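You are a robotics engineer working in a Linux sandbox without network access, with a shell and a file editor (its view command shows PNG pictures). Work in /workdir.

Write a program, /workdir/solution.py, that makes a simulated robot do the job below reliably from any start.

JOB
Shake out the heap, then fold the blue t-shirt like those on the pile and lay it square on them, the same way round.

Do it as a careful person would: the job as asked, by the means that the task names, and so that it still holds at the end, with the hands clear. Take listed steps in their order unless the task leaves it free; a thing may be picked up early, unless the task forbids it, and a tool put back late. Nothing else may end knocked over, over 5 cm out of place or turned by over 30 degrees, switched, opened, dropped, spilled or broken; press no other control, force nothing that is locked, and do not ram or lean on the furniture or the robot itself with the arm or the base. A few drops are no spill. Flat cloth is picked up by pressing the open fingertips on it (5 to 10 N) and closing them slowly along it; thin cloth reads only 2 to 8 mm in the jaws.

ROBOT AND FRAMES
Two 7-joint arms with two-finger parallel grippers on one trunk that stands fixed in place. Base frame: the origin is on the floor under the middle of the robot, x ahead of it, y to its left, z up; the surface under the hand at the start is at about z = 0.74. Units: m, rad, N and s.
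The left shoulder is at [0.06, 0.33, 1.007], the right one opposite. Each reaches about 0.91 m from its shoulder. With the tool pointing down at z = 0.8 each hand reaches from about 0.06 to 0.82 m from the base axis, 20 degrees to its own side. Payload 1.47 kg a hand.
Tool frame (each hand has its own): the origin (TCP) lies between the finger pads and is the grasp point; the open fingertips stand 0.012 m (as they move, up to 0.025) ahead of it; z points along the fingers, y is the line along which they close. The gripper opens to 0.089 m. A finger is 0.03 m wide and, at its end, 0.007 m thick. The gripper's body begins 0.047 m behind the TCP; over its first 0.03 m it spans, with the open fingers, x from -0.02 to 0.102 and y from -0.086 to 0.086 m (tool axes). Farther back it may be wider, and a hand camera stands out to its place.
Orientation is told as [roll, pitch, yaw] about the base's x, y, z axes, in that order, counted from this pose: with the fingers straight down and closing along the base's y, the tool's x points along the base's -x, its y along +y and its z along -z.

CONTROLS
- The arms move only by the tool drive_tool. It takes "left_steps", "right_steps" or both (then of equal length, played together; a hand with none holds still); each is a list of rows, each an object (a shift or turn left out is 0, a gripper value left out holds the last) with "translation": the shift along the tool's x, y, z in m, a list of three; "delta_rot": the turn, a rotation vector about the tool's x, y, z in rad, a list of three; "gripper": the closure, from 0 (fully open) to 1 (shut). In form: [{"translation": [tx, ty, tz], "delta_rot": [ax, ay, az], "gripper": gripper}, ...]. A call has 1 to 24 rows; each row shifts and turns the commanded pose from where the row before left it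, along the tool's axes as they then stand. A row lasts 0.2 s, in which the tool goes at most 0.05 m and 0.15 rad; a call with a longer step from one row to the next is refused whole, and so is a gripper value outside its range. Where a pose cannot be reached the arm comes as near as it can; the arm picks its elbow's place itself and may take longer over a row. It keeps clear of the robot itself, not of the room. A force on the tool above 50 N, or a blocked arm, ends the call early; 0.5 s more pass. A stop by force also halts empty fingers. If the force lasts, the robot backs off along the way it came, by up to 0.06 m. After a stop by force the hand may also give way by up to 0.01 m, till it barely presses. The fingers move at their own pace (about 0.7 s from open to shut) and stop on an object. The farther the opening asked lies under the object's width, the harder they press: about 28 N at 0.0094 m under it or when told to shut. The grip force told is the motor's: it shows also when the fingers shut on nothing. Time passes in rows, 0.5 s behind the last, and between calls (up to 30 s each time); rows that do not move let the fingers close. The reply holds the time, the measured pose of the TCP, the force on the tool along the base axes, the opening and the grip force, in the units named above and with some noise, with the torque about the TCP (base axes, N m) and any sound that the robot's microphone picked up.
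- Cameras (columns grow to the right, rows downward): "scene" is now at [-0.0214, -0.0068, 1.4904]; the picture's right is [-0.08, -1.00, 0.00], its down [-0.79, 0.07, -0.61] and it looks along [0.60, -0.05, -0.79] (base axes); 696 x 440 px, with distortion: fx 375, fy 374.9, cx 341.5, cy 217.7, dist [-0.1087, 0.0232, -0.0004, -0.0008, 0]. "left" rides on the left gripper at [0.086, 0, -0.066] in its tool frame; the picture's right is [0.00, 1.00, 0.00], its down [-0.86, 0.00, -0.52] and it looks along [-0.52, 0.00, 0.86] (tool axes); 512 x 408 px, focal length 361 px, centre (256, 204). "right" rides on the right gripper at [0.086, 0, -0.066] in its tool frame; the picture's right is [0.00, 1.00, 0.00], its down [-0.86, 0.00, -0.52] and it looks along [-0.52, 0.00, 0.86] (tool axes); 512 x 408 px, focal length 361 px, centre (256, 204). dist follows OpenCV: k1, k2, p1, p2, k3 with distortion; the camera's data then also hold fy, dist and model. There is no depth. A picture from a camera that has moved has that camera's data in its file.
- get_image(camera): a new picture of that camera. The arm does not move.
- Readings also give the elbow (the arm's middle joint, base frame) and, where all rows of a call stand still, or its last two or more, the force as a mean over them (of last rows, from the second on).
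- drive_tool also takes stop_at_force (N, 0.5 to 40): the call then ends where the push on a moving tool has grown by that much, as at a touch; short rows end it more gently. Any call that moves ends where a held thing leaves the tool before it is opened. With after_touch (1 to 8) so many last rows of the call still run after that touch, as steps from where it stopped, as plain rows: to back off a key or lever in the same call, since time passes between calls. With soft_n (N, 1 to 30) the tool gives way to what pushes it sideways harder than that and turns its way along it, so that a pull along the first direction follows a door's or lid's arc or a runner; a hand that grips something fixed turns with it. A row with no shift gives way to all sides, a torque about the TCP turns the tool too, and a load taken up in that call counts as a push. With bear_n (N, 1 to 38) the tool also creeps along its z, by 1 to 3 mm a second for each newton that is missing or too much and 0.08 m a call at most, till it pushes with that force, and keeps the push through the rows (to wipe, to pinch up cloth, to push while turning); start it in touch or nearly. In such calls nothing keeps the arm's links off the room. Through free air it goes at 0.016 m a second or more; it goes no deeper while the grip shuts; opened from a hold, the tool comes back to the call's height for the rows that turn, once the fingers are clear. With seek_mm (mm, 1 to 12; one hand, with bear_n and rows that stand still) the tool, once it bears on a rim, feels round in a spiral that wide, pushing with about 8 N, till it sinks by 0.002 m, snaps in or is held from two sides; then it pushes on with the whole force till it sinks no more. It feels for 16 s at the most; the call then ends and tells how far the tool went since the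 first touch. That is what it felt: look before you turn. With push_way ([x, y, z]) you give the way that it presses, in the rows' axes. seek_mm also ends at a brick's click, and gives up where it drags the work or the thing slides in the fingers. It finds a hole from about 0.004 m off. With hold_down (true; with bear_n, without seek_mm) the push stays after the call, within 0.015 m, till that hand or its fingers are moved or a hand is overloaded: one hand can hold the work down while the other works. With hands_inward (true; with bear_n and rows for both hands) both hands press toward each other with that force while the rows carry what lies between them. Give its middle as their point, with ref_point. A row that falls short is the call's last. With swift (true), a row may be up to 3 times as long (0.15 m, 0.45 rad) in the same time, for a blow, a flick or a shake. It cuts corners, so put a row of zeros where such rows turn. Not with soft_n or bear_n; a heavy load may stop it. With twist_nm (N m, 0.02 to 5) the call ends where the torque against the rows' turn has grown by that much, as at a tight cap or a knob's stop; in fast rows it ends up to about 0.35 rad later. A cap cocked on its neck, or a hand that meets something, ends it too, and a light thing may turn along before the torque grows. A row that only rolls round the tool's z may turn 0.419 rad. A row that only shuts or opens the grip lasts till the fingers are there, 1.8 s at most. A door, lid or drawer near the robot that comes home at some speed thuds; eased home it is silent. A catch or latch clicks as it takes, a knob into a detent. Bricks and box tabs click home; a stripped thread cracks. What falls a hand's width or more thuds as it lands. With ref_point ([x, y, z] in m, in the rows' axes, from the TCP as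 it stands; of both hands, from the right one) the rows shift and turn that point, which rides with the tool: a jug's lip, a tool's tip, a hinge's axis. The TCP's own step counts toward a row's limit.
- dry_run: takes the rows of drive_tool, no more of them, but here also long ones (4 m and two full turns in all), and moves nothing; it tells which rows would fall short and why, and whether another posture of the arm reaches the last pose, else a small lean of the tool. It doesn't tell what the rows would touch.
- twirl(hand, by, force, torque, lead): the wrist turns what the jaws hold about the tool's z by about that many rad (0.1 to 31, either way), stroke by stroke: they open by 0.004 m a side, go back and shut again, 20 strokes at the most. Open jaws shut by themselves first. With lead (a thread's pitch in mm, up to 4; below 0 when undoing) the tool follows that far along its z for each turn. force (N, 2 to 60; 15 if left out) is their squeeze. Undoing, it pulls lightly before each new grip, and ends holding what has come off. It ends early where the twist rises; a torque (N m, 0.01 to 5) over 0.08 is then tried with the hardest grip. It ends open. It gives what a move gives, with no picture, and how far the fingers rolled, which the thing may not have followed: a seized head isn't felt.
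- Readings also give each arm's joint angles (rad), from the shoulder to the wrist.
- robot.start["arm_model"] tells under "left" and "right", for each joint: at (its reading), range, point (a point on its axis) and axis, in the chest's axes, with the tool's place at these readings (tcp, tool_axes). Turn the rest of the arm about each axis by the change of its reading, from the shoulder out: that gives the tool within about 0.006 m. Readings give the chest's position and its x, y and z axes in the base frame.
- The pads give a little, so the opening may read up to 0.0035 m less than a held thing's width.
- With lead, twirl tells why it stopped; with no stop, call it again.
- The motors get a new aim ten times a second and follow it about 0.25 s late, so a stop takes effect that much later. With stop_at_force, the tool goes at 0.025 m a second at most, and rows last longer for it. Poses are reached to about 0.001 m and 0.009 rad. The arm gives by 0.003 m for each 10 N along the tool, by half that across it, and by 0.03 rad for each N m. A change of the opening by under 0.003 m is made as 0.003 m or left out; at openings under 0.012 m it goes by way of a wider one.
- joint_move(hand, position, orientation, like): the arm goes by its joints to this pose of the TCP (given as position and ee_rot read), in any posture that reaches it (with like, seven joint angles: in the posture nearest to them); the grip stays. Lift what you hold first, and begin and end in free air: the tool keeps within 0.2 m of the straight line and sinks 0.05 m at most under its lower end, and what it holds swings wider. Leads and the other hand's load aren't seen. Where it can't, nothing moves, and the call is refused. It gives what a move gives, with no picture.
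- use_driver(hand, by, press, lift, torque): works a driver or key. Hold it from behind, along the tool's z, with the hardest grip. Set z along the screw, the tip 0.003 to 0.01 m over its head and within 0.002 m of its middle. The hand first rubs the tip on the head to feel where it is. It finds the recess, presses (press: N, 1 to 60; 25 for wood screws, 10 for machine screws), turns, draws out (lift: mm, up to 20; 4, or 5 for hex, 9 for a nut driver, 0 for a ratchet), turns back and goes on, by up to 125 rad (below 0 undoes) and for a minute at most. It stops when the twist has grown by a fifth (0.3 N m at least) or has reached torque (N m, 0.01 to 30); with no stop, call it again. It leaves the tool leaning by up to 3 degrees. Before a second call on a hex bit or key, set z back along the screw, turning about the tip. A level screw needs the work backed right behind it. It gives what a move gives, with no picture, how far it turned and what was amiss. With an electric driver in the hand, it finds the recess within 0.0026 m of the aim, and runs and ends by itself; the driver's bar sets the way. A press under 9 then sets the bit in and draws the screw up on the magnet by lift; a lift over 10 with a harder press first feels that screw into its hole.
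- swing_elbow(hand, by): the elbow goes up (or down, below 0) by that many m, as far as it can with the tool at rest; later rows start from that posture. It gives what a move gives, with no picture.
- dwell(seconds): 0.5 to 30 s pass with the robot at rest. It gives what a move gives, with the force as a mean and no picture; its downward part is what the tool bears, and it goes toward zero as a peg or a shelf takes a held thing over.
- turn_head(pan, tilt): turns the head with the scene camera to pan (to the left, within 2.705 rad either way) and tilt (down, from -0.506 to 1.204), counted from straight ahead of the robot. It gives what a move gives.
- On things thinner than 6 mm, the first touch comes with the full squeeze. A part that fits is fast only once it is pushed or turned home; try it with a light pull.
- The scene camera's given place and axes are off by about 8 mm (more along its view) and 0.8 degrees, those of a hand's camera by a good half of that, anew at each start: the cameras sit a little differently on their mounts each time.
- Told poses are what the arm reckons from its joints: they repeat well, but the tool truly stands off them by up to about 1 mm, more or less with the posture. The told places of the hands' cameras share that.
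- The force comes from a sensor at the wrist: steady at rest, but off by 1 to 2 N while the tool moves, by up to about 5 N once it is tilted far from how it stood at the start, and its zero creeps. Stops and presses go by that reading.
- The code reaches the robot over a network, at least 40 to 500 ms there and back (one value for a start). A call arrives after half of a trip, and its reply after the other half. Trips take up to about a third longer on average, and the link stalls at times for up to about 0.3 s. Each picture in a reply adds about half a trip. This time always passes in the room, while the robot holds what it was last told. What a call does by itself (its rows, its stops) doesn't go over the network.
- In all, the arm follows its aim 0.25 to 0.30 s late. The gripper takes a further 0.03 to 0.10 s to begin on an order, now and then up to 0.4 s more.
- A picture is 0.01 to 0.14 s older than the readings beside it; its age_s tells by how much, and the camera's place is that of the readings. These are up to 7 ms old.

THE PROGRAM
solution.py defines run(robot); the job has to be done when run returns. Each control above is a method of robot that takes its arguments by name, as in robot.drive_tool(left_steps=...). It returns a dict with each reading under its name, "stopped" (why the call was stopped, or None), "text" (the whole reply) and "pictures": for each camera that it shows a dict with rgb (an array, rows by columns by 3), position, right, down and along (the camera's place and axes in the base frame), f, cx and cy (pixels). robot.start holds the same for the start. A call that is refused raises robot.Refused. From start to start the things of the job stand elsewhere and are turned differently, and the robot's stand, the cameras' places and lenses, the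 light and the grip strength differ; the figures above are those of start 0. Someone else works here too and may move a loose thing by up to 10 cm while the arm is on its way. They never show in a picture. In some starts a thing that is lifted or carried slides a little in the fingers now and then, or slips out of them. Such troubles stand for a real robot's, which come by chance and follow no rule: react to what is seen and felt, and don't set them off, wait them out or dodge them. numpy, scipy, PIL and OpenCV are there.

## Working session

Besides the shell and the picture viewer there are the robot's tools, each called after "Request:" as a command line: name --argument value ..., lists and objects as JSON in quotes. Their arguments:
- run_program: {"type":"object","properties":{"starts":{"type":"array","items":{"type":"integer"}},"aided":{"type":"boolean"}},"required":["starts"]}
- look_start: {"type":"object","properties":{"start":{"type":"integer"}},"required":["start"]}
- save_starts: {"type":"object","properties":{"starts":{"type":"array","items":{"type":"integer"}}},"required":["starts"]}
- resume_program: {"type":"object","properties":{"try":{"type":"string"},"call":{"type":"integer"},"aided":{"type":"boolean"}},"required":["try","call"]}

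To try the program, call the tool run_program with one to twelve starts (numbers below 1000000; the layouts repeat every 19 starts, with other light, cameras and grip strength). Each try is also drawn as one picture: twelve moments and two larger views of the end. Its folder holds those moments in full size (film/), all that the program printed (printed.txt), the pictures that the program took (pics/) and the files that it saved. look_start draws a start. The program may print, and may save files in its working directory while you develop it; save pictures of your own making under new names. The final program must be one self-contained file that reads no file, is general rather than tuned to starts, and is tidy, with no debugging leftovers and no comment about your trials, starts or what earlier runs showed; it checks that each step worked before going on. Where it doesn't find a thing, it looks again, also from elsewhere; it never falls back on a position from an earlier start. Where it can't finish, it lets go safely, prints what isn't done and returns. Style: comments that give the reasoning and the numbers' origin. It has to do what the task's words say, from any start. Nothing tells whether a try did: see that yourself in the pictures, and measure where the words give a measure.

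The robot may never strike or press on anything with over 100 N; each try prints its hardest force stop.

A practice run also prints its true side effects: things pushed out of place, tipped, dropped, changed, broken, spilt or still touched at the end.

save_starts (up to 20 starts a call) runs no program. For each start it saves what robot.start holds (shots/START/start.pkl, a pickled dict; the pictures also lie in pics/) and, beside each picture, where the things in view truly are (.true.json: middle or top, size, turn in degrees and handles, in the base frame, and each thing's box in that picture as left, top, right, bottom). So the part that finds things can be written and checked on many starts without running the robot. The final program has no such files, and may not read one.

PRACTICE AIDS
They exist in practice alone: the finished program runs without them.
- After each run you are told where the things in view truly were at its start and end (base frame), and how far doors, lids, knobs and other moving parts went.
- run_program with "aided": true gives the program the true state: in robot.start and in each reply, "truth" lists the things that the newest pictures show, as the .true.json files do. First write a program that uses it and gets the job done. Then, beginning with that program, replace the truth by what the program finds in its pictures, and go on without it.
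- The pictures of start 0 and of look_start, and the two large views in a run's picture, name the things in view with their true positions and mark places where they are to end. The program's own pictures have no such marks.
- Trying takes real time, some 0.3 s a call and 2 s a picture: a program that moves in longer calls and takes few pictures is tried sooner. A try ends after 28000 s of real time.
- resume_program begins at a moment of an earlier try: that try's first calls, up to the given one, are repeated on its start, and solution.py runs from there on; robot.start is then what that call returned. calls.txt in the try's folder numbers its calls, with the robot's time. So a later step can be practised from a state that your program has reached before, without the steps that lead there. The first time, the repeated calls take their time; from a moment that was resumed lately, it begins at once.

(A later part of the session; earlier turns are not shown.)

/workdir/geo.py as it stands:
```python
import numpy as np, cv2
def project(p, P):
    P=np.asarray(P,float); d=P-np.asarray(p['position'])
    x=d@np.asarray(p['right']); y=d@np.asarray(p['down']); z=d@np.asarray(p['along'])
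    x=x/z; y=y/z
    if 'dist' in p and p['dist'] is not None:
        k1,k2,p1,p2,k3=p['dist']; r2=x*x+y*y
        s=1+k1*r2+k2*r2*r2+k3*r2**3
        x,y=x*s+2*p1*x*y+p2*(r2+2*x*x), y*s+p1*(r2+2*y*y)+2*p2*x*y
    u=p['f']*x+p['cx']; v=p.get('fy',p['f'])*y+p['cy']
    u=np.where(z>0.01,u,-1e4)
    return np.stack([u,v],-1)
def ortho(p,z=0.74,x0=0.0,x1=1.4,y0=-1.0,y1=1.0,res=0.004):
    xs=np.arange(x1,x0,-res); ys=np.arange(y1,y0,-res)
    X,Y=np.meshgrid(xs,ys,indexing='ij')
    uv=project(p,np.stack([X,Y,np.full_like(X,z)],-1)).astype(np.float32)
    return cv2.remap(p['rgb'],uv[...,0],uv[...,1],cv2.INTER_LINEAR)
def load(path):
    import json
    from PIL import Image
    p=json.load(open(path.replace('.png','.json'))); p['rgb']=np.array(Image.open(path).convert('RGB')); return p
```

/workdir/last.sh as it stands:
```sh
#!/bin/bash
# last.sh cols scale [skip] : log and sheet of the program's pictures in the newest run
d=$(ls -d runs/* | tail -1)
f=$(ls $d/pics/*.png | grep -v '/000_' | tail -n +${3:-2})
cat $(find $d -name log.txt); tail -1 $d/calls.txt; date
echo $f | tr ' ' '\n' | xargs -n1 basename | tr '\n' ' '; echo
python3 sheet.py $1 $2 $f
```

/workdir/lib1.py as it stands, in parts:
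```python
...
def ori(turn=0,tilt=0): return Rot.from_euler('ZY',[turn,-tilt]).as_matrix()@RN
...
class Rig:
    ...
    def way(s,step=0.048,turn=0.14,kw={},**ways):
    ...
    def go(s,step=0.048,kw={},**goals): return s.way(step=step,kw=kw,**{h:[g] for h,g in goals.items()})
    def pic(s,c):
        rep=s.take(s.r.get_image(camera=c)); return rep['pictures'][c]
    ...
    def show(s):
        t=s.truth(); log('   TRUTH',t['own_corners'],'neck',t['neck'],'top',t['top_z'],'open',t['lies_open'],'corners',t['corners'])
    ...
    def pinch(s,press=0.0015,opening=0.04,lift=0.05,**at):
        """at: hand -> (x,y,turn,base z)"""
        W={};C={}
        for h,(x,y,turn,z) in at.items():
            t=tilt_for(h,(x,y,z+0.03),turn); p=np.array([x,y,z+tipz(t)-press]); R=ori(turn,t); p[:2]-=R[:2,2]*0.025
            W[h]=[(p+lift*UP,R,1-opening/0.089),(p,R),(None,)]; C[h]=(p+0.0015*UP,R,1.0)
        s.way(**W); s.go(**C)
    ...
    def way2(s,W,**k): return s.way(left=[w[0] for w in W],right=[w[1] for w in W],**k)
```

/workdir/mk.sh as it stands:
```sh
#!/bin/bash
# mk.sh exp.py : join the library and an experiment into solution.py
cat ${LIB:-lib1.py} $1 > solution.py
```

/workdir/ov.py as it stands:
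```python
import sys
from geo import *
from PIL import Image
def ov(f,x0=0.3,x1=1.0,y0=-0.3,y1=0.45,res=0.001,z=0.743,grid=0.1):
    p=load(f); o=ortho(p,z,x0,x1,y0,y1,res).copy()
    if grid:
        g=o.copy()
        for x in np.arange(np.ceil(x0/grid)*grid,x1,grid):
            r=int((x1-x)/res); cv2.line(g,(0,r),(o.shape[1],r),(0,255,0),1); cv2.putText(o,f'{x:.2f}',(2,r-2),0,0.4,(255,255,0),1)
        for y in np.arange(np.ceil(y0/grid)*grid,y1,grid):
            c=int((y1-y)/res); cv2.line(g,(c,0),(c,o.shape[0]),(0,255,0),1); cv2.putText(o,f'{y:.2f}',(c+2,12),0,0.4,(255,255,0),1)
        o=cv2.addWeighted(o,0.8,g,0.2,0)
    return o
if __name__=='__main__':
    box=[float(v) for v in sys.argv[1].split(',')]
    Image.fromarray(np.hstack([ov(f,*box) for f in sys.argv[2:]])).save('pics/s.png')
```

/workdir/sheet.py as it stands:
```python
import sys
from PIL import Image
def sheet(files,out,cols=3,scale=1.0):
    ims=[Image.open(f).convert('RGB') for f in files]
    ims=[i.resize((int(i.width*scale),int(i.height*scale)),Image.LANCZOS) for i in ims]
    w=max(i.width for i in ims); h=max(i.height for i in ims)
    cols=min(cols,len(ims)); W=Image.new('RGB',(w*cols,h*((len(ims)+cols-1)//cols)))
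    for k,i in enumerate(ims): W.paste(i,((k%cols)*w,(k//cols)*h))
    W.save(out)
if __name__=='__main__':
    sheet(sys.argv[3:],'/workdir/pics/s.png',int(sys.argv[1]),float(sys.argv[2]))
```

View /workdir/pics/s.png

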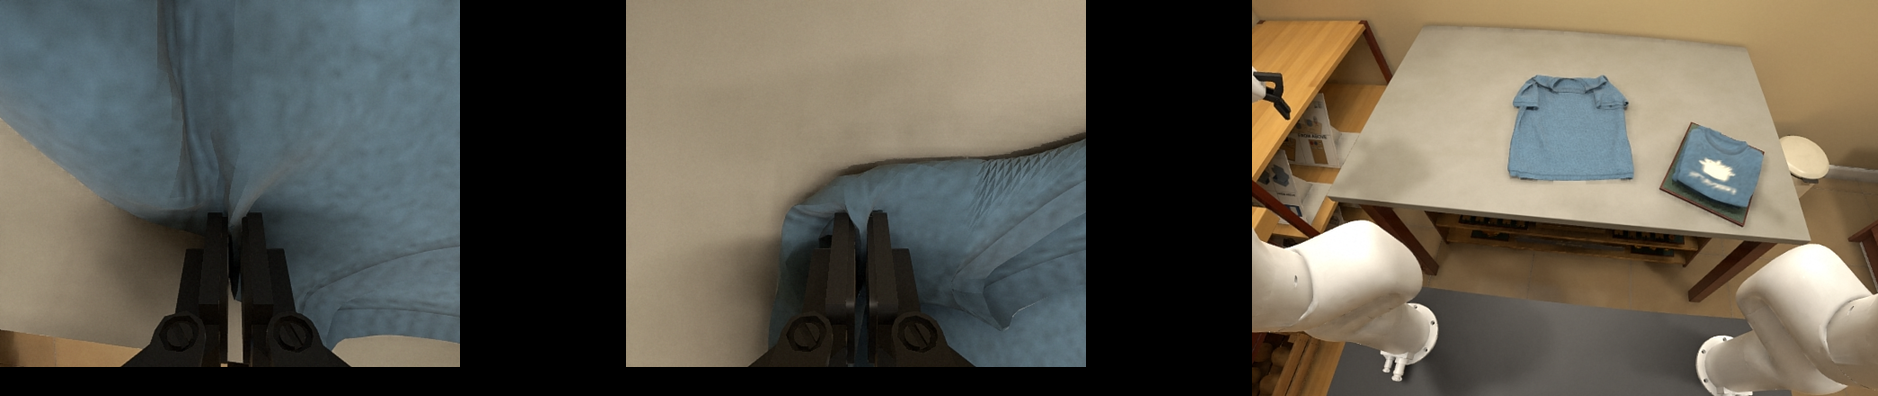

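```bash
cd /workdir; python3 ov.py 0.4,0.98,-0.25,0.35,0.0009 runs/012_start0/pics/077_scene.png
```

```text
(no output)
```

View /workdir/pics/s.png

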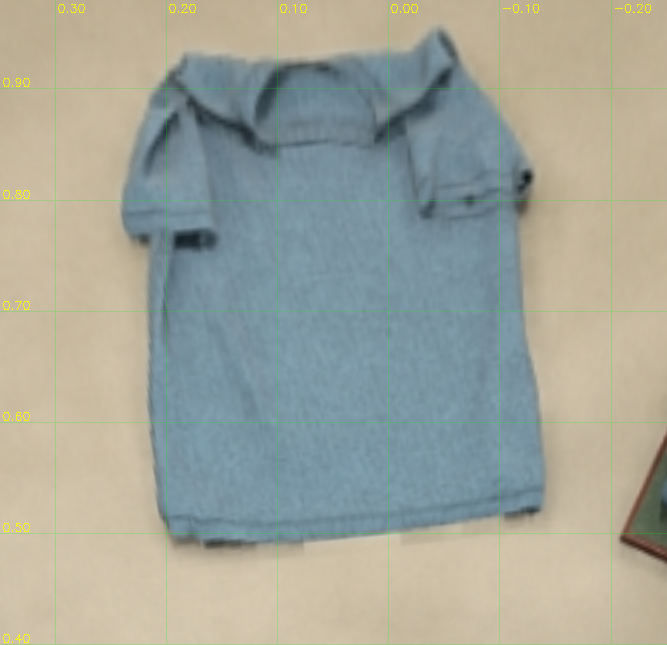

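```bash
cd /workdir; cat > e11.py <<'E'
def arc(g,h,dst,peak,n=6):
    p,R=g.pose[h]; dst=np.array(dst,float); out=[]
    turn=np.arctan2(-R[1,1],-R[0,1])-np.pi/2
    turn=np.arctan2(R[0,1],-R[1,1]); t0=np.arccos(-R[2,2])
    for k in range(1,n+1):
        a=np.pi*k/n; f=(1-np.cos(a))/2
        q=p+(dst-p)*f+UP*peak*np.sin(a)
        out.append((q,R))
    return out
def run(robot):
    g=Rig(robot); yc=0.083
    for sg,far,near,tip,turn in ((1,'left','right',(0.553,0.283),0.6),(-1,'right','left',(0.553,-0.148),-0.1)):
        hem=(0.868,yc+sg*0.147)
        g.pinch(**{far:(*hem,0.0 if sg>0 else 0.15,TZ),near:(*tip,turn,TZ)},lift=0.08)
        pf=g.pose[far][0]; pn=g.pose[near][0]
        g.way(step=0.035,**{far:arc(g,far,[pf[0],pf[1]-sg*0.085,pf[2]+0.008],0.04),near:arc(g,near,[0.54,yc-sg*0.015,pn[2]+0.012],0.09)})
        g.go(left=(None,None,0.7),right=(None,None,0.7))
        g.way(**{h:[(g.pose[h][0]+[0,-sg*0.015,0.003],),(g.pose[h][0]+[0,-sg*0.02,0.07],),([0.6,0.4*s,1.0],ori(0,0.2))] for h,s in (('left',1),('right',-1))})
        g.pic('scene'); g.show()
E
./mk.sh e11.py
```

```text
(no output)
```

Request:
resume_program --try "011_start0" --call 43 --aided true

```text
start 0: the program crashed; ended at 107 s after 7 calls; force stops 0; side effects: none; picture: runs/013_start0/film.png
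truly, at the start (base frame, m): blue t-shirt middle [0.54, -0.007, 0.775], its own corners (two of the hem, then the upper outer ends) [[0.538, -0.072, 0.741], [0.515, -0.007, 0.741], [0.593, 0.087, 0.741], [0.585, -0.001, 0.741]], the middle of its top edge [0.567, -0.002, 0.816], 17% lying open; folded blue t-shirt middle [0.559, -0.37, 0.78], turned -113.0 degrees; folded blue t-shirt middle [0.57, -0.367, 0.759], turned -115.0 degrees; shirt board middle [0.566, -0.37, 0.744], turned -114.0 degrees
truly, at the end (base frame, m): blue t-shirt middle [0.641, 0.041, 0.747], its own corners (two of the hem, then the upper outer ends) [[0.899, -0.075, 0.744], [0.875, 0.141, 0.755], [0.548, 0.066, 0.758], [0.549, -0.156, 0.745]], the middle of its top edge [0.418, 0.085, 0.742], 64% lying open; folded blue t-shirt middle [0.559, -0.37, 0.78], turned -113.0 degrees; folded blue t-shirt middle [0.57, -0.367, 0.759], turned -115.0 degrees; shirt board middle [0.566, -0.37, 0.744], turned -114.0 degrees
Traceback (most recent call last):
  File "solution.py", line 98, in run
    g.pinch(**{far:(*hem,0.0 if sg>0 else 0.15,TZ),near:(*tip,turn,TZ)},lift=0.08)
    ~~~~~~~^^^^^^^^^^^^^^^^^^^^^^^^^^^^^^^^^^^^^^^^^^^^^^^^^^^^^^^^^^^^^^^^^^^^^^^
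  File "solution.py", line 77, in pinch
    s.way(**W); s.go(**C)
    ~~~~~^^^^^
  File "solution.py", line 58, in way
    return s.play(paths,**kw)
           ~~~~~~^^^^^^^^^^^^
  File "solution.py", line 44, in play
    if not kw.get('stop_at_force'): raise RuntimeError('short')
                                    ^^^^^^^^^^^^^^^^^^^^^^^^^^^
RuntimeError: short
```

```bash
cd /workdir; ./last.sh 3 0.9 2;  python3 ov.py 0.35,0.98,-0.22,0.35,0.0011 $(ls $(ls -d runs/* | tail -1)/pics/*scene.png | tail -2)
```

```text
  t=94.1/19 l [0.8552, 0.2293, 0.77] e [ 1 -1  4] F [0.5, 0.5, 3.7] w 0.04
  t=94.1/19 r [0.548, 0.2783, 0.7724] e [4 1 6] F [-0.2, -0.8, 6.9] w 0.0404
  t=95.8/44 l [0.8552, 0.2286, 0.7706] e [ 1 -1  3] F [-0.2, 0.1, 4.2] w 0.004
  t=95.8/44 r [0.5494, 0.2782, 0.7735] e [5 1 6] F [0.7, -0.7, 6.6] w 0.0048
  t=98.8/91 l [0.854, 0.1449, 0.7765] e [0 0 1] F [-1.6, 0.3, 1.3] w 0.004
  t=98.8/91 r [0.5435, 0.0674, 0.7815] e [ 3 -1  2] F [1.9, 1.0, 2.3] w 0.0048
  t=100.1/111 l [0.8544, 0.1455, 0.7755] e [1 1 0] F [-0.4, 0.6, 1.0] w 0.0268
  t=100.1/111 r [0.5432, 0.0672, 0.7801] e [ 3 -1  1] F [0.3, 0.2, 0.9] w 0.0268
  t=104.2/139 l [0.6007, 0.3997, 1.0006] e [1 0 1] F [0.1, 0.2, -0.3] w 0.0268
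  t=104.2/139 r [0.6018, -0.4003, 1.0006] e [2 0 1] F [0.1, 0.1, 0.4] w 0.0268
   TRUTH [[0.899, -0.075, 0.744], [0.875, 0.141, 0.755], [0.548, 0.066, 0.758], [0.549, -0.156, 0.745]] neck [0.418, 0.085, 0.742] top 0.778 open 0.64 corners [[0.408, 0.135, 0.742], [0.507, -0.134, 0.747], [0.899, -0.075, 0.744], [0.894, 0.144, 0.75]]
  t=107.2/146 r [0.7987, -0.1303, 0.8659] e [-48 -63 105] F [-1.6, 1.3, -3.5] w 0.04
  t=107.2/146 l [0.559, -0.0461, 0.8709] e [  6 102 107] F [-2.2, 0.0, -1.4] w 0.04
  SHORT stopped in row 12 (left hand): the arm was blocked (arm near the other arm); the commanded pose is now the measured one ['left hand out of reach, approached as far as the arm can: row 11 (row 11: the arm would meet the other arm; short by 0.025 m and 0.017 rad)', 'right hand out of reach, approached as far as the arm can: row 11 (row 11: the arm would meet the other arm; short by 0.014 m and 0.035 rad)']
50 107.2 s drive_tool
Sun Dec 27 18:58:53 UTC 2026
074_scene.png 
```

View /workdir/pics/s.png

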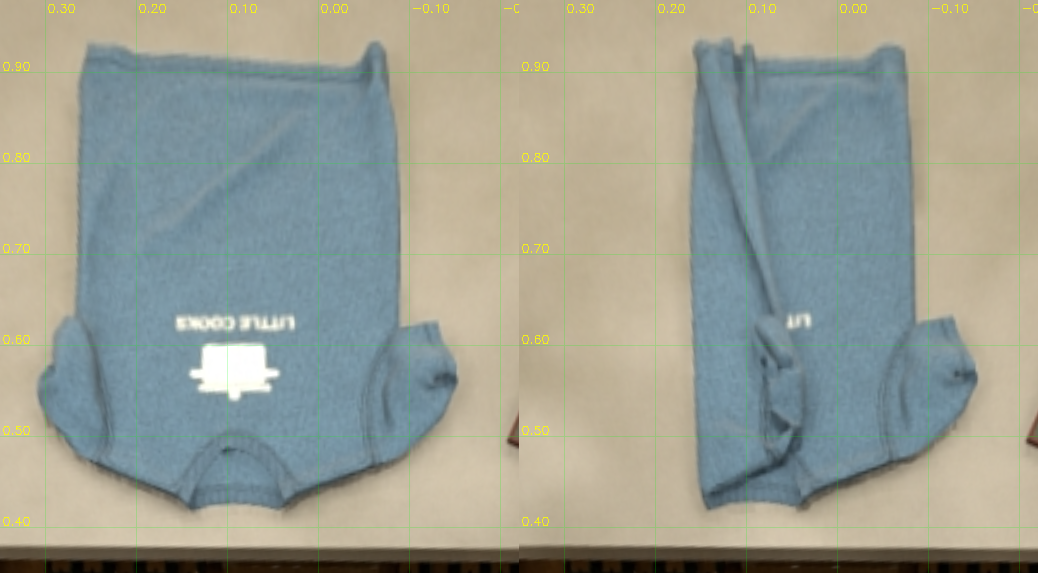

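```bash
cd /workdir; python3 -c "
import json,pickle,numpy as np
from geo import *
S=np.array([0.06,0.33,1.007]); SR=np.array([0.06,-0.33,1.007])
for i in range(19):
    t=[x for x in json.load(open(f'shots/{i}/pics/000_scene.true.json'))['things'] if x['name'].startswith('folded')][0]
    c=np.array(t['centre']); a=np.radians(t['yaw']+90); u=np.array([np.cos(a),np.sin(a),0]); l=np.array([-u[1],u[0],0]); c[2]=0.815
    d=lambda p:np.linalg.norm(p-S)
    tgt=c+0.105*u+0.08*l
    short=next((s for s in np.arange(0,0.5,0.005) if d(tgt-s*u)<0.885),9)
    tg2=c-0.09*u-0.09*l
    sh2=next((s for s in np.arange(0,0.5,0.005) if d(tg2+s*l)<0.885),9)
    s=pickle.load(open(f'shots/{i}/start.pkl','rb'))
    print(i,c[:2],round(np.degrees(a)),'far-left %.3f short %.3f | near-left %.3f | near-right %.3f short %.3f'%(d(tgt),short,d(c-0.1*u+0.08*l),d(tg2),sh2), s['left_joint angles'][6],s['right_joint angles'][6])
"
```

```text
0 [ 0.559 -0.37 ] -23 far-left 0.936 short 0.060 | near-left 0.757 | near-right 0.861 short 0.000 -2.517 -2.541
1 [ 0.45  -0.347] -12 far-left 0.825 short 0.000 | near-left 0.683 | near-right 0.821 short 0.000 -2.623 -2.559
2 [ 0.552 -0.362] 0 far-left 0.876 short 0.000 | near-left 0.752 | near-right 0.900 short 0.020 -2.513 -2.428
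3 [ 0.548 -0.29 ] -9 far-left 0.844 short 0.000 | near-left 0.689 | near-right 0.817 short 0.000 -2.424 -2.585
4 [ 0.431 -0.336] -7 far-left 0.795 short 0.000 | near-left 0.668 | near-right 0.815 short 0.000 -2.738 -2.431
5 [ 0.425 -0.427] -8 far-left 0.864 short 0.000 | near-left 0.745 | near-right 0.895 short 0.015 -2.541 -2.431
6 [ 0.437 -0.57 ] -4 far-left 0.979 short 0.200 | near-left 0.882 | near-right 1.041 short 0.175 -2.395 2.773
7 [ 0.544 -0.357] 5 far-left 0.856 short 0.000 | near-left 0.748 | near-right 0.902 short 0.020 -2.389 -2.321
8 [ 0.45  -0.354] 0 far-left 0.804 short 0.000 | near-left 0.697 | near-right 0.852 short 0.000 -2.468 -2.576
9 [ 0.443 -0.368] 8 far-left 0.793 short 0.000 | near-left 0.715 | near-right 0.878 short 0.000 -2.363 -2.304
10 [ 0.503 -0.324] -1 far-left 0.819 short 0.000 | near-left 0.695 | near-right 0.844 short 0.000 -2.421 -2.482
11 [ 0.469 -0.439] 18 far-left 0.841 short 0.000 | near-left 0.803 | near-right 0.969 short 0.090 -2.66 -2.433
12 [ 0.514 -0.293] 19 far-left 0.760 short 0.000 | near-left 0.696 | near-right 0.860 short 0.000 -2.752 -2.466
13 [ 0.493 -0.367] -5 far-left 0.852 short 0.000 | near-left 0.723 | near-right 0.869 short 0.000 -2.625 -2.435
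14 [ 0.47  -0.216] -10 far-left 0.742 short 0.000 | near-left 0.587 | near-right 0.717 short 0.000 -2.567 -2.581
15 [ 0.474 -0.378] 23 far-left 0.787 short 0.000 | near-left 0.758 | near-right 0.924 short 0.040 -2.499 -2.431
16 [ 0.381 -0.335] 0 far-left 0.749 short 0.000 | near-left 0.654 | near-right 0.813 short 0.000 -2.717 -2.445
17 [ 0.579 -0.185] 15 far-left 0.752 short 0.000 | near-left 0.643 | near-right 0.797 short 0.000 2.824 -2.45
18 [ 0.517 -0.34 ] -5 far-left 0.848 short 0.000 | near-left 0.713 | near-right 0.855 short 0.000 -2.686 -2.447
```

```bash
cd /workdir; cat > e12.py <<'E'
def run(robot):
    g=Rig(robot); yc=0.083
    g.pinch(left=(0.872,yc+0.1075,0,TZ),right=(0.462,yc+0.1075,0,TZ),lift=0.08)
    w=0.204
    def bar(x,y,a,h,tl=0,tr=0):
        d=np.array([np.cos(a),np.sin(a),0]); c=np.array([x,y,TZ+h])
        return [(c+w*d,ori(a,tl)),(c-w*d,ori(a,tr))]
    A=np.pi/2; Y=0.08
    g.way2([bar(0.65,0.15,0.05,0.15,0.7),bar(0.58,0.1,0.6,0.32,0.6),bar(0.5,Y,1.2,0.40,0.3),bar(0.45,Y,A,0.41,0)])
    g.pic('scene'); g.show()
    xf=0.66
    g.way2([bar(0.47,Y,A,0.37),bar(0.60,Y,A,0.27,0,0),bar(0.68,Y,A,0.20,-0.0,0.2)],step=0.04)
    g.pic('scene'); g.show()
    g.way2([bar(0.62,Y,A,0.15),bar(xf-0.215,Y,A,0.04)],step=0.035)
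    g.pic('scene'); g.show()
    g.go(left=(None,None,0.7),right=(None,None,0.7))
    g.way(**{h:[(g.pose[h][0]+[0,0,0.07],),([0.45,0.5*s,1.0],ori(A*0.8,0))] for h,s in (('left',1),('right',-1))})
    g.pic('scene'); g.show()
E
./mk.sh e12.py
```

```text
(no output)
```

Request:
resume_program --try "011_start0" --call 43 --aided true

```text
start 0: the program ran to its end; ended at 111 s after 11 calls; force stops 0; side effects: none; picture: runs/014_start0/film.png
truly, at the start (base frame, m): blue t-shirt middle [0.54, -0.007, 0.775], its own corners (two of the hem, then the upper outer ends) [[0.538, -0.072, 0.741], [0.515, -0.007, 0.741], [0.593, 0.087, 0.741], [0.585, -0.001, 0.741]], the middle of its top edge [0.567, -0.002, 0.816], 17% lying open; folded blue t-shirt middle [0.559, -0.37, 0.78], turned -113.0 degrees; folded blue t-shirt middle [0.57, -0.367, 0.759], turned -115.0 degrees; shirt board middle [0.566, -0.37, 0.744], turned -114.0 degrees
truly, at the end (base frame, m): blue t-shirt middle [0.516, 0.048, 0.749], its own corners (two of the hem, then the upper outer ends) [[0.546, 0.293, 0.742], [0.47, 0.284, 0.742], [0.572, -0.082, 0.748], [0.457, -0.057, 0.741]], the middle of its top edge [0.538, -0.17, 0.742], 46% lying open; folded blue t-shirt middle [0.559, -0.37, 0.78], turned -113.0 degrees; folded blue t-shirt middle [0.57, -0.367, 0.759], turned -115.0 degrees; shirt board middle [0.566, -0.37, 0.744], turned -114.0 degrees
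```

```bash
cd /workdir; ./last.sh 2 1.0 2
```

```text
  t=93.8/14 l [0.8578, 0.1893, 0.7699] e [ 2 -1  5] F [-0.8, 0.6, 4.8] w 0.04
  t=93.8/14 r [0.4656, 0.1914, 0.7666] e [4 1 3] F [0.9, 0.9, 4.5] w 0.0404
  t=95.3/31 l [0.8575, 0.1883, 0.77] e [ 2 -2  3] F [-0.1, -0.4, 3.3] w 0.004
  t=95.3/31 r [0.4661, 0.191, 0.7674] e [4 1 2] F [0.2, -0.5, 4.4] w 0.004
  t=99.6/74 l [0.4498, 0.2835, 1.1505] e [ 0 -1  1] F [-0.1, -0.2, -0.4] w 0.0036
  t=99.6/74 r [0.4522, -0.124, 1.1508] e [2 0 1] F [0.2, 0.3, -0.1] w 0.004
   TRUTH [[0.459, 0.299, 0.856], [0.438, 0.284, 1.087], [0.428, -0.081, 0.989], [0.456, -0.072, 0.759]] neck [0.468, -0.165, 1.032] top 1.147 open 0.13 corners [[0.435, 0.298, 1.115], [0.472, -0.174, 0.988], [0.482, -0.177, 0.976], [0.477, 0.292, 1.096]]
  t=103.2/107 l [0.6806, 0.284, 0.9425] e [1 0 3] F [0.2, -0.1, -0.4] w 0.0036
  t=103.2/107 r [0.6818, -0.1248, 0.9416] e [ 2 -1  2] F [0.3, 0.5, -0.2] w 0.004
   TRUTH [[0.577, 0.297, 0.742], [0.662, 0.284, 0.88], [0.642, -0.077, 0.782], [0.494, -0.058, 0.741]] neck [0.68, -0.162, 0.821] top 0.936 open 0.43 corners [[0.571, 0.298, 0.75], [0.483, -0.085, 0.744], [0.701, -0.17, 0.877], [0.697, 0.294, 0.892]]
  t=106.7/128 l [0.4458, 0.2834, 0.7802] e [ 1 -1  0] F [0.3, 0.1, -0.1] w 0.0036
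  t=106.7/128 r [0.4478, -0.1232, 0.7816] e [3 1 2] F [0.2, 0.5, 0.4] w 0.004
   TRUTH [[0.545, 0.293, 0.742], [0.469, 0.284, 0.741], [0.571, -0.082, 0.748], [0.456, -0.057, 0.741]] neck [0.537, -0.169, 0.742] top 0.778 open 0.44 corners [[0.457, -0.163, 0.757], [0.592, -0.183, 0.754], [0.622, 0.266, 0.75], [0.437, 0.297, 0.749]]
  t=108.1/138 l [0.4457, 0.2834, 0.7801] e [ 1 -1  0] F [0.2, 0.2, -0.2] w 0.0268
  t=108.1/138 r [0.4478, -0.1232, 0.7815] e [3 1 1] F [0.2, 0.3, 0.3] w 0.0268
  t=111.0/145 l [0.4506, 0.4996, 1.0001] e [1 0 0] F [0.2, 0.2, -0.3] w 0.0268
  t=111.0/145 r [0.4509, -0.5007, 1.0019] e [ 1 -1  2] F [0.4, 0.2, 0.2] w 0.0268
   TRUTH [[0.546, 0.293, 0.742], [0.47, 0.284, 0.742], [0.572, -0.082, 0.748], [0.457, -0.057, 0.741]] neck [0.538, -0.17, 0.742] top 0.774 open 0.46 corners [[0.436, -0.149, 0.771], [0.593, -0.183, 0.754], [0.623, 0.265, 0.749], [0.437, 0.302, 0.754]]
54 111.1 s get_image
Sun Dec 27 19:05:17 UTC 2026
072_scene.png 074_scene.png 076_scene.png 079_scene.png 
```

View /workdir/pics/s.png

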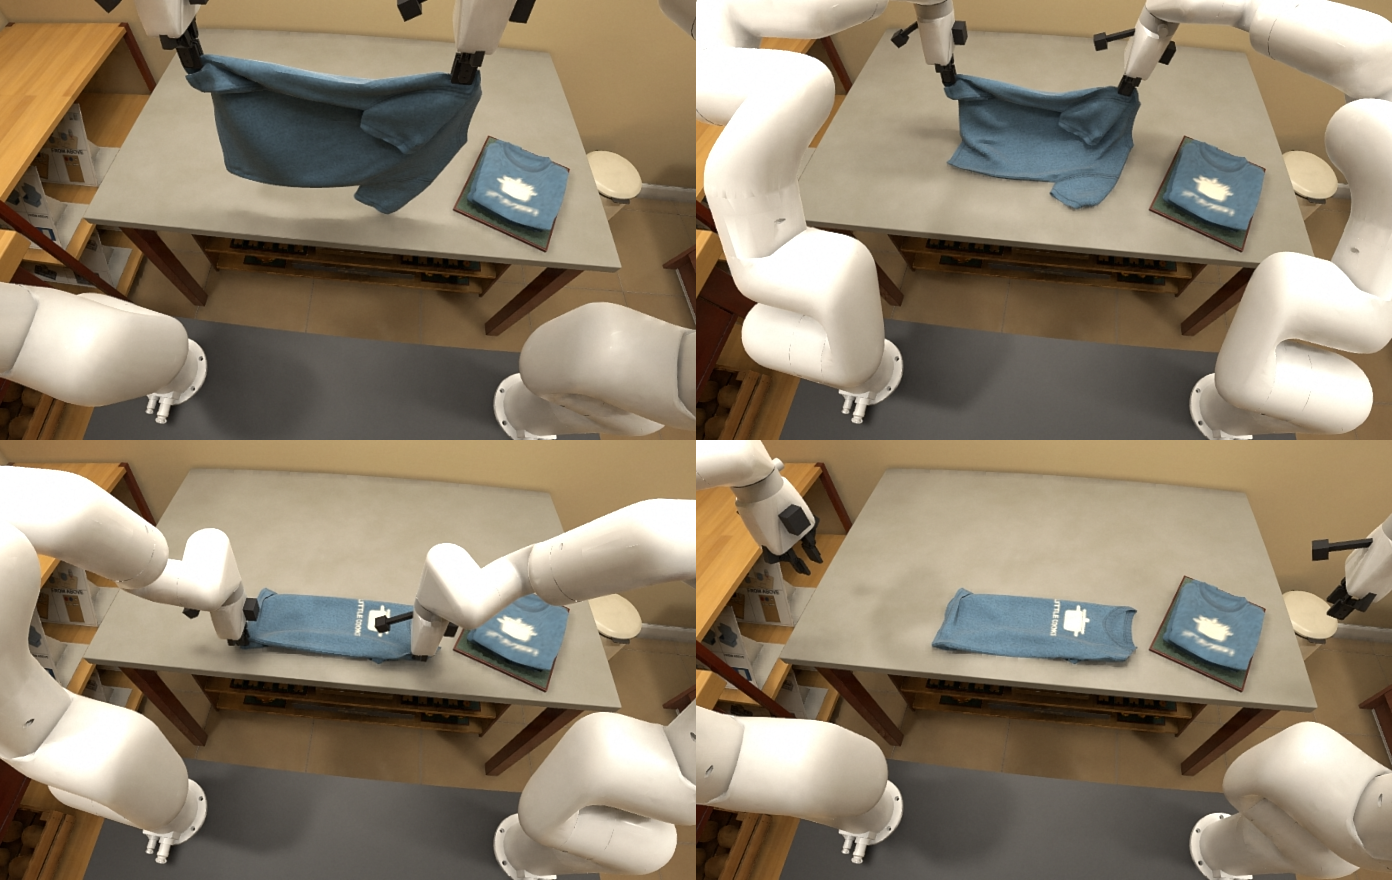

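```bash
cd /workdir; ls; cat lib1.py; cat e12.py; cat mk.sh last.sh ov.py geo.py sheet.py
```

```text
e1.py
e10.py
e11.py
e12.py
e2.py
e3.py
e4.py
e5.py
e6.py
e7.py
e8.py
e9.py
geo.py
last.sh
lib0.py
lib1.py
mk.sh
ov.py
pics
runs
sheet.py
shots
solution.py
start0
import numpy as np, cv2, time
from scipy.spatial.transform import Rotation as Rot
R0=np.diag([-1.,1.,-1.]); RN=np.diag([1.,-1.,-1.]); UP=np.array([0,0,1.])
SH={'left':np.array([0.06,0.33,1.007]),'right':np.array([0.06,-0.33,1.007])}
HANDS=('left','right'); TZ=0.74
LOG=open('log.txt','a')
def log(*a): print(*a,file=LOG,flush=True)
def ori(turn=0,tilt=0): return Rot.from_euler('ZY',[turn,-tilt]).as_matrix()@RN
def stretch(h,p,R):
    z=R[:,2]; v=np.asarray(p)-0.247*z-SH[h]; a=v@z
    return np.hypot(a,np.linalg.norm(v-a*z)-0.076)
def tilt_for(h,p,turn,lo=0,hi=1.5):
    ts=np.arange(lo,hi+1e-6,0.05); s=np.array([stretch(h,p,ori(turn,t)) for t in ts])
    ok=np.nonzero(s<0.62)[0]
    return ts[ok[0]] if len(ok) else ts[s.argmin()]
def azi(h,p): return np.arctan2(p[1]-SH[h][1],p[0]-SH[h][0])
def tipz(t): return 0.025*np.cos(t)+0.0115*np.sin(abs(t))
class Rig:
    def __init__(s,robot):
        s.r=robot; s.last=robot.start; s.pose={}; s.sync(); s.t0=time.time()
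    def sync(s,hands=HANDS):
        for h in hands: s.pose[h]=(np.array(s.last[h+'_position']),Rot.from_euler('xyz',s.last[h+'_ee_rot']).as_matrix()@R0)
    def take(s,rep):
        s.last={**s.last,**rep}; return rep
    def rows(s,h,path):
        p,R=s.pose[h]; out=[]
        for q,Q,g in path:
            row={'translation':(R.T@(q-p)).tolist(),'delta_rot':Rot.from_matrix(R.T@Q).as_rotvec().tolist()}
            if g is not None: row['gripper']=float(g)
            out.append(row); p,R=q,Q
        return out
    def play(s,paths,**kw):
        n=len(next(iter(paths.values())))
        for i in range(0,n,24):
            a={h+'_steps':s.rows(h,p[i:i+24]) for h,p in paths.items()}
            rep=s.take(s.r.drive_tool(**a,**kw)); bad=bool(rep['stopped'])
            for h,p in paths.items():
                s.pose[h]=p[i:i+24][-1][:2]
                e=np.array(rep[h+'_position'])-s.pose[h][0]
                bad|=np.linalg.norm(e)>0.015
                log(f"  t={rep['clock']:.1f}/{time.time()-s.t0:.0f} {h[0]} {rep[h+'_position']} e {np.round(e*1000).astype(int)} F {rep[h+'_contact_force']} w {rep[h+'_grip_width']}")
            if bad:
                log('  SHORT',rep['stopped'],[l for l in rep['text'].split('\n') if 'short' in l]); s.sync(paths.keys())
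                if not kw.get('stop_at_force'): raise RuntimeError('short')
                break
        return rep
    def way(s,step=0.048,turn=0.14,kw={},**ways):
        paths={h:[] for h in ways}; cur={h:s.pose[h] for h in ways}
        for k in range(len(next(iter(ways.values())))):
            n=1; G={}
            for h,w in ways.items():
                p,R=cur[h]; g=list(w[k])+[None]*(3-len(w[k]))
                q=p if g[0] is None else np.array(g[0],float); Q=R if g[1] is None else g[1]
                rv=Rot.from_matrix(R.T@Q).as_rotvec(); G[h]=(p,R,q,rv,g[2]); cur[h]=(q,Q)
                n=max(n,int(np.ceil(np.linalg.norm(q-p)/step)),int(np.ceil(np.linalg.norm(rv)/turn)))
            for h,(p,R,q,rv,g) in G.items():
                paths[h]+=[(p+(q-p)*i/n,R@Rot.from_rotvec(rv*i/n).as_matrix(),g) for i in range(1,n+1)]
        return s.play(paths,**kw)
    def go(s,step=0.048,kw={},**goals): return s.way(step=step,kw=kw,**{h:[g] for h,g in goals.items()})
    def pic(s,c):
        rep=s.take(s.r.get_image(camera=c)); return rep['pictures'][c]
    def head(s,pan,tilt): s.take(s.r.turn_head(pan=pan,tilt=tilt))
    def truth(s): return [t for t in s.last['truth'] if t['name']=='blue t-shirt'][0]
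    def show(s):
        t=s.truth(); log('   TRUTH',t['own_corners'],'neck',t['neck'],'top',t['top_z'],'open',t['lies_open'],'corners',t['corners'])
    def settle(s):
        for h,sg in (('left',1),('right',-1)):
            s.take(s.r.joint_move(hand=h,position=[0.45,0.36*sg,1.08],orientation=[0,0,np.pi],like=[0,-0.3,0,2.1,0,1.33,0]))
            log(h,s.last[h+'_joint angles'])
        s.sync()
    def pinch(s,press=0.0015,opening=0.04,lift=0.05,**at):
        """at: hand -> (x,y,turn,base z)"""
        W={};C={}
        for h,(x,y,turn,z) in at.items():
            t=tilt_for(h,(x,y,z+0.03),turn); p=np.array([x,y,z+tipz(t)-press]); R=ori(turn,t); p[:2]-=R[:2,2]*0.025
            W[h]=[(p+lift*UP,R,1-opening/0.089),(p,R),(None,)]; C[h]=(p+0.0015*UP,R,1.0)
        s.way(**W); s.go(**C)
    def hold(s,h,p,turn=None,lo=0):
        turn=azi(h,p) if turn is None else turn
        return (np.array(p,float),ori(turn,tilt_for(h,p,turn,lo)))
    def park(s,first={}):
        s.way(**{h:first.get(h,[])+[([0.35,0.62*sg,1.05],ori(0.6*sg,0),0)] for h,sg in (('left',1),('right',-1))})
    def two(s,x,z,lo,w,y,f=1): return [s.hold(h,(x,y+sg*w,z),f*azi(h,(max(x,0.6),y+sg*w)),lo) for h,sg in (('left',1),('right',-1))]
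    def way2(s,W,**k): return s.way(left=[w[0] for w in W],right=[w[1] for w in W],**k)
def run(robot):
    g=Rig(robot); yc=0.083
    g.pinch(left=(0.872,yc+0.1075,0,TZ),right=(0.462,yc+0.1075,0,TZ),lift=0.08)
    w=0.204
    def bar(x,y,a,h,tl=0,tr=0):
        d=np.array([np.cos(a),np.sin(a),0]); c=np.array([x,y,TZ+h])
        return [(c+w*d,ori(a,tl)),(c-w*d,ori(a,tr))]
    A=np.pi/2; Y=0.08
    g.way2([bar(0.65,0.15,0.05,0.15,0.7),bar(0.58,0.1,0.6,0.32,0.6),bar(0.5,Y,1.2,0.40,0.3),bar(0.45,Y,A,0.41,0)])
    g.pic('scene'); g.show()
    xf=0.66
    g.way2([bar(0.47,Y,A,0.37),bar(0.60,Y,A,0.27,0,0),bar(0.68,Y,A,0.20,-0.0,0.2)],step=0.04)
    g.pic('scene'); g.show()
    g.way2([bar(0.62,Y,A,0.15),bar(xf-0.215,Y,A,0.04)],step=0.035)
    g.pic('scene'); g.show()
    g.go(left=(None,None,0.7),right=(None,None,0.7))
    g.way(**{h:[(g.pose[h][0]+[0,0,0.07],),([0.45,0.5*s,1.0],ori(A*0.8,0))] for h,s in (('left',1),('right',-1))})
    g.pic('scene'); g.show()
#!/bin/bash
# mk.sh exp.py : join the library and an experiment into solution.py
cat ${LIB:-lib1.py} $1 > solution.py
#!/bin/bash
# last.sh cols scale [skip] : log and sheet of the program's pictures in the newest run
d=$(ls -d runs/* | tail -1)
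f=$(ls $d/pics/*.png | grep -v '/000_' | tail -n +${3:-2})
cat $(find $d -name log.txt); tail -1 $d/calls.txt; date
echo $f | tr ' ' '\n' | xargs -n1 basename | tr '\n' ' '; echo
python3 sheet.py $1 $2 $f
import sys
from geo import *
from PIL import Image
def ov(f,x0=0.3,x1=1.0,y0=-0.3,y1=0.45,res=0.001,z=0.743,grid=0.1):
    p=load(f); o=ortho(p,z,x0,x1,y0,y1,res).copy()
    if grid:
        g=o.copy()
        for x in np.arange(np.ceil(x0/grid)*grid,x1,grid):
            r=int((x1-x)/res); cv2.line(g,(0,r),(o.shape[1],r),(0,255,0),1); cv2.putText(o,f'{x:.2f}',(2,r-2),0,0.4,(255,255,0),1)
        for y in np.arange(np.ceil(y0/grid)*grid,y1,grid):
            c=int((y1-y)/res); cv2.line(g,(c,0),(c,o.shape[0]),(0,255,0),1); cv2.putText(o,f'{y:.2f}',(c+2,12),0,0.4,(255,255,0),1)
        o=cv2.addWeighted(o,0.8,g,0.2,0)
    return o
if __name__=='__main__':
    box=[float(v) for v in sys.argv[1].split(',')]
    Image.fromarray(np.hstack([ov(f,*box) for f in sys.argv[2:]])).save('pics/s.png')
import numpy as np, cv2
def project(p, P):
    P=np.asarray(P,float); d=P-np.asarray(p['position'])
    x=d@np.asarray(p['right']); y=d@np.asarray(p['down']); z=d@np.asarray(p['along'])
    x=x/z; y=y/z
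    if 'dist' in p and p['dist'] is not None:
        k1,k2,p1,p2,k3=p['dist']; r2=x*x+y*y
        s=1+k1*r2+k2*r2*r2+k3*r2**3
        x,y=x*s+2*p1*x*y+p2*(r2+2*x*x), y*s+p1*(r2+2*y*y)+2*p2*x*y
    u=p['f']*x+p['cx']; v=p.get('fy',p['f'])*y+p['cy']
    u=np.where(z>0.01,u,-1e4)
    return np.stack([u,v],-1)
def ortho(p,z=0.74,x0=0.0,x1=1.4,y0=-1.0,y1=1.0,res=0.004):
    xs=np.arange(x1,x0,-res); ys=np.arange(y1,y0,-res)
    X,Y=np.meshgrid(xs,ys,indexing='ij')
    uv=project(p,np.stack([X,Y,np.full_like(X,z)],-1)).astype(np.float32)
    return cv2.remap(p['rgb'],uv[...,0],uv[...,1],cv2.INTER_LINEAR)
def load(path):
    import json
    from PIL import Image
    p=json.load(open(path.replace('.png','.json'))); p['rgb']=np.array(Image.open(path).convert('RGB')); return p
import sys
from PIL import Image
def sheet(files,out,cols=3,scale=1.0):
    ims=[Image.open(f).convert('RGB') for f in files]
    ims=[i.resize((int(i.width*scale),int(i.height*scale)),Image.LANCZOS) for i in ims]
    w=max(i.width for i in ims); h=max(i.height for i in ims)
    cols=min(cols,len(ims)); W=Image.new('RGB',(w*cols,h*((len(ims)+cols-1)//cols)))
    for k,i in enumerate(ims): W.paste(i,((k%cols)*w,(k//cols)*h))
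    W.save(out)
if __name__=='__main__':
    sheet(sys.argv[3:],'/workdir/pics/s.png',int(sys.argv[1]),float(sys.argv[2]))
```

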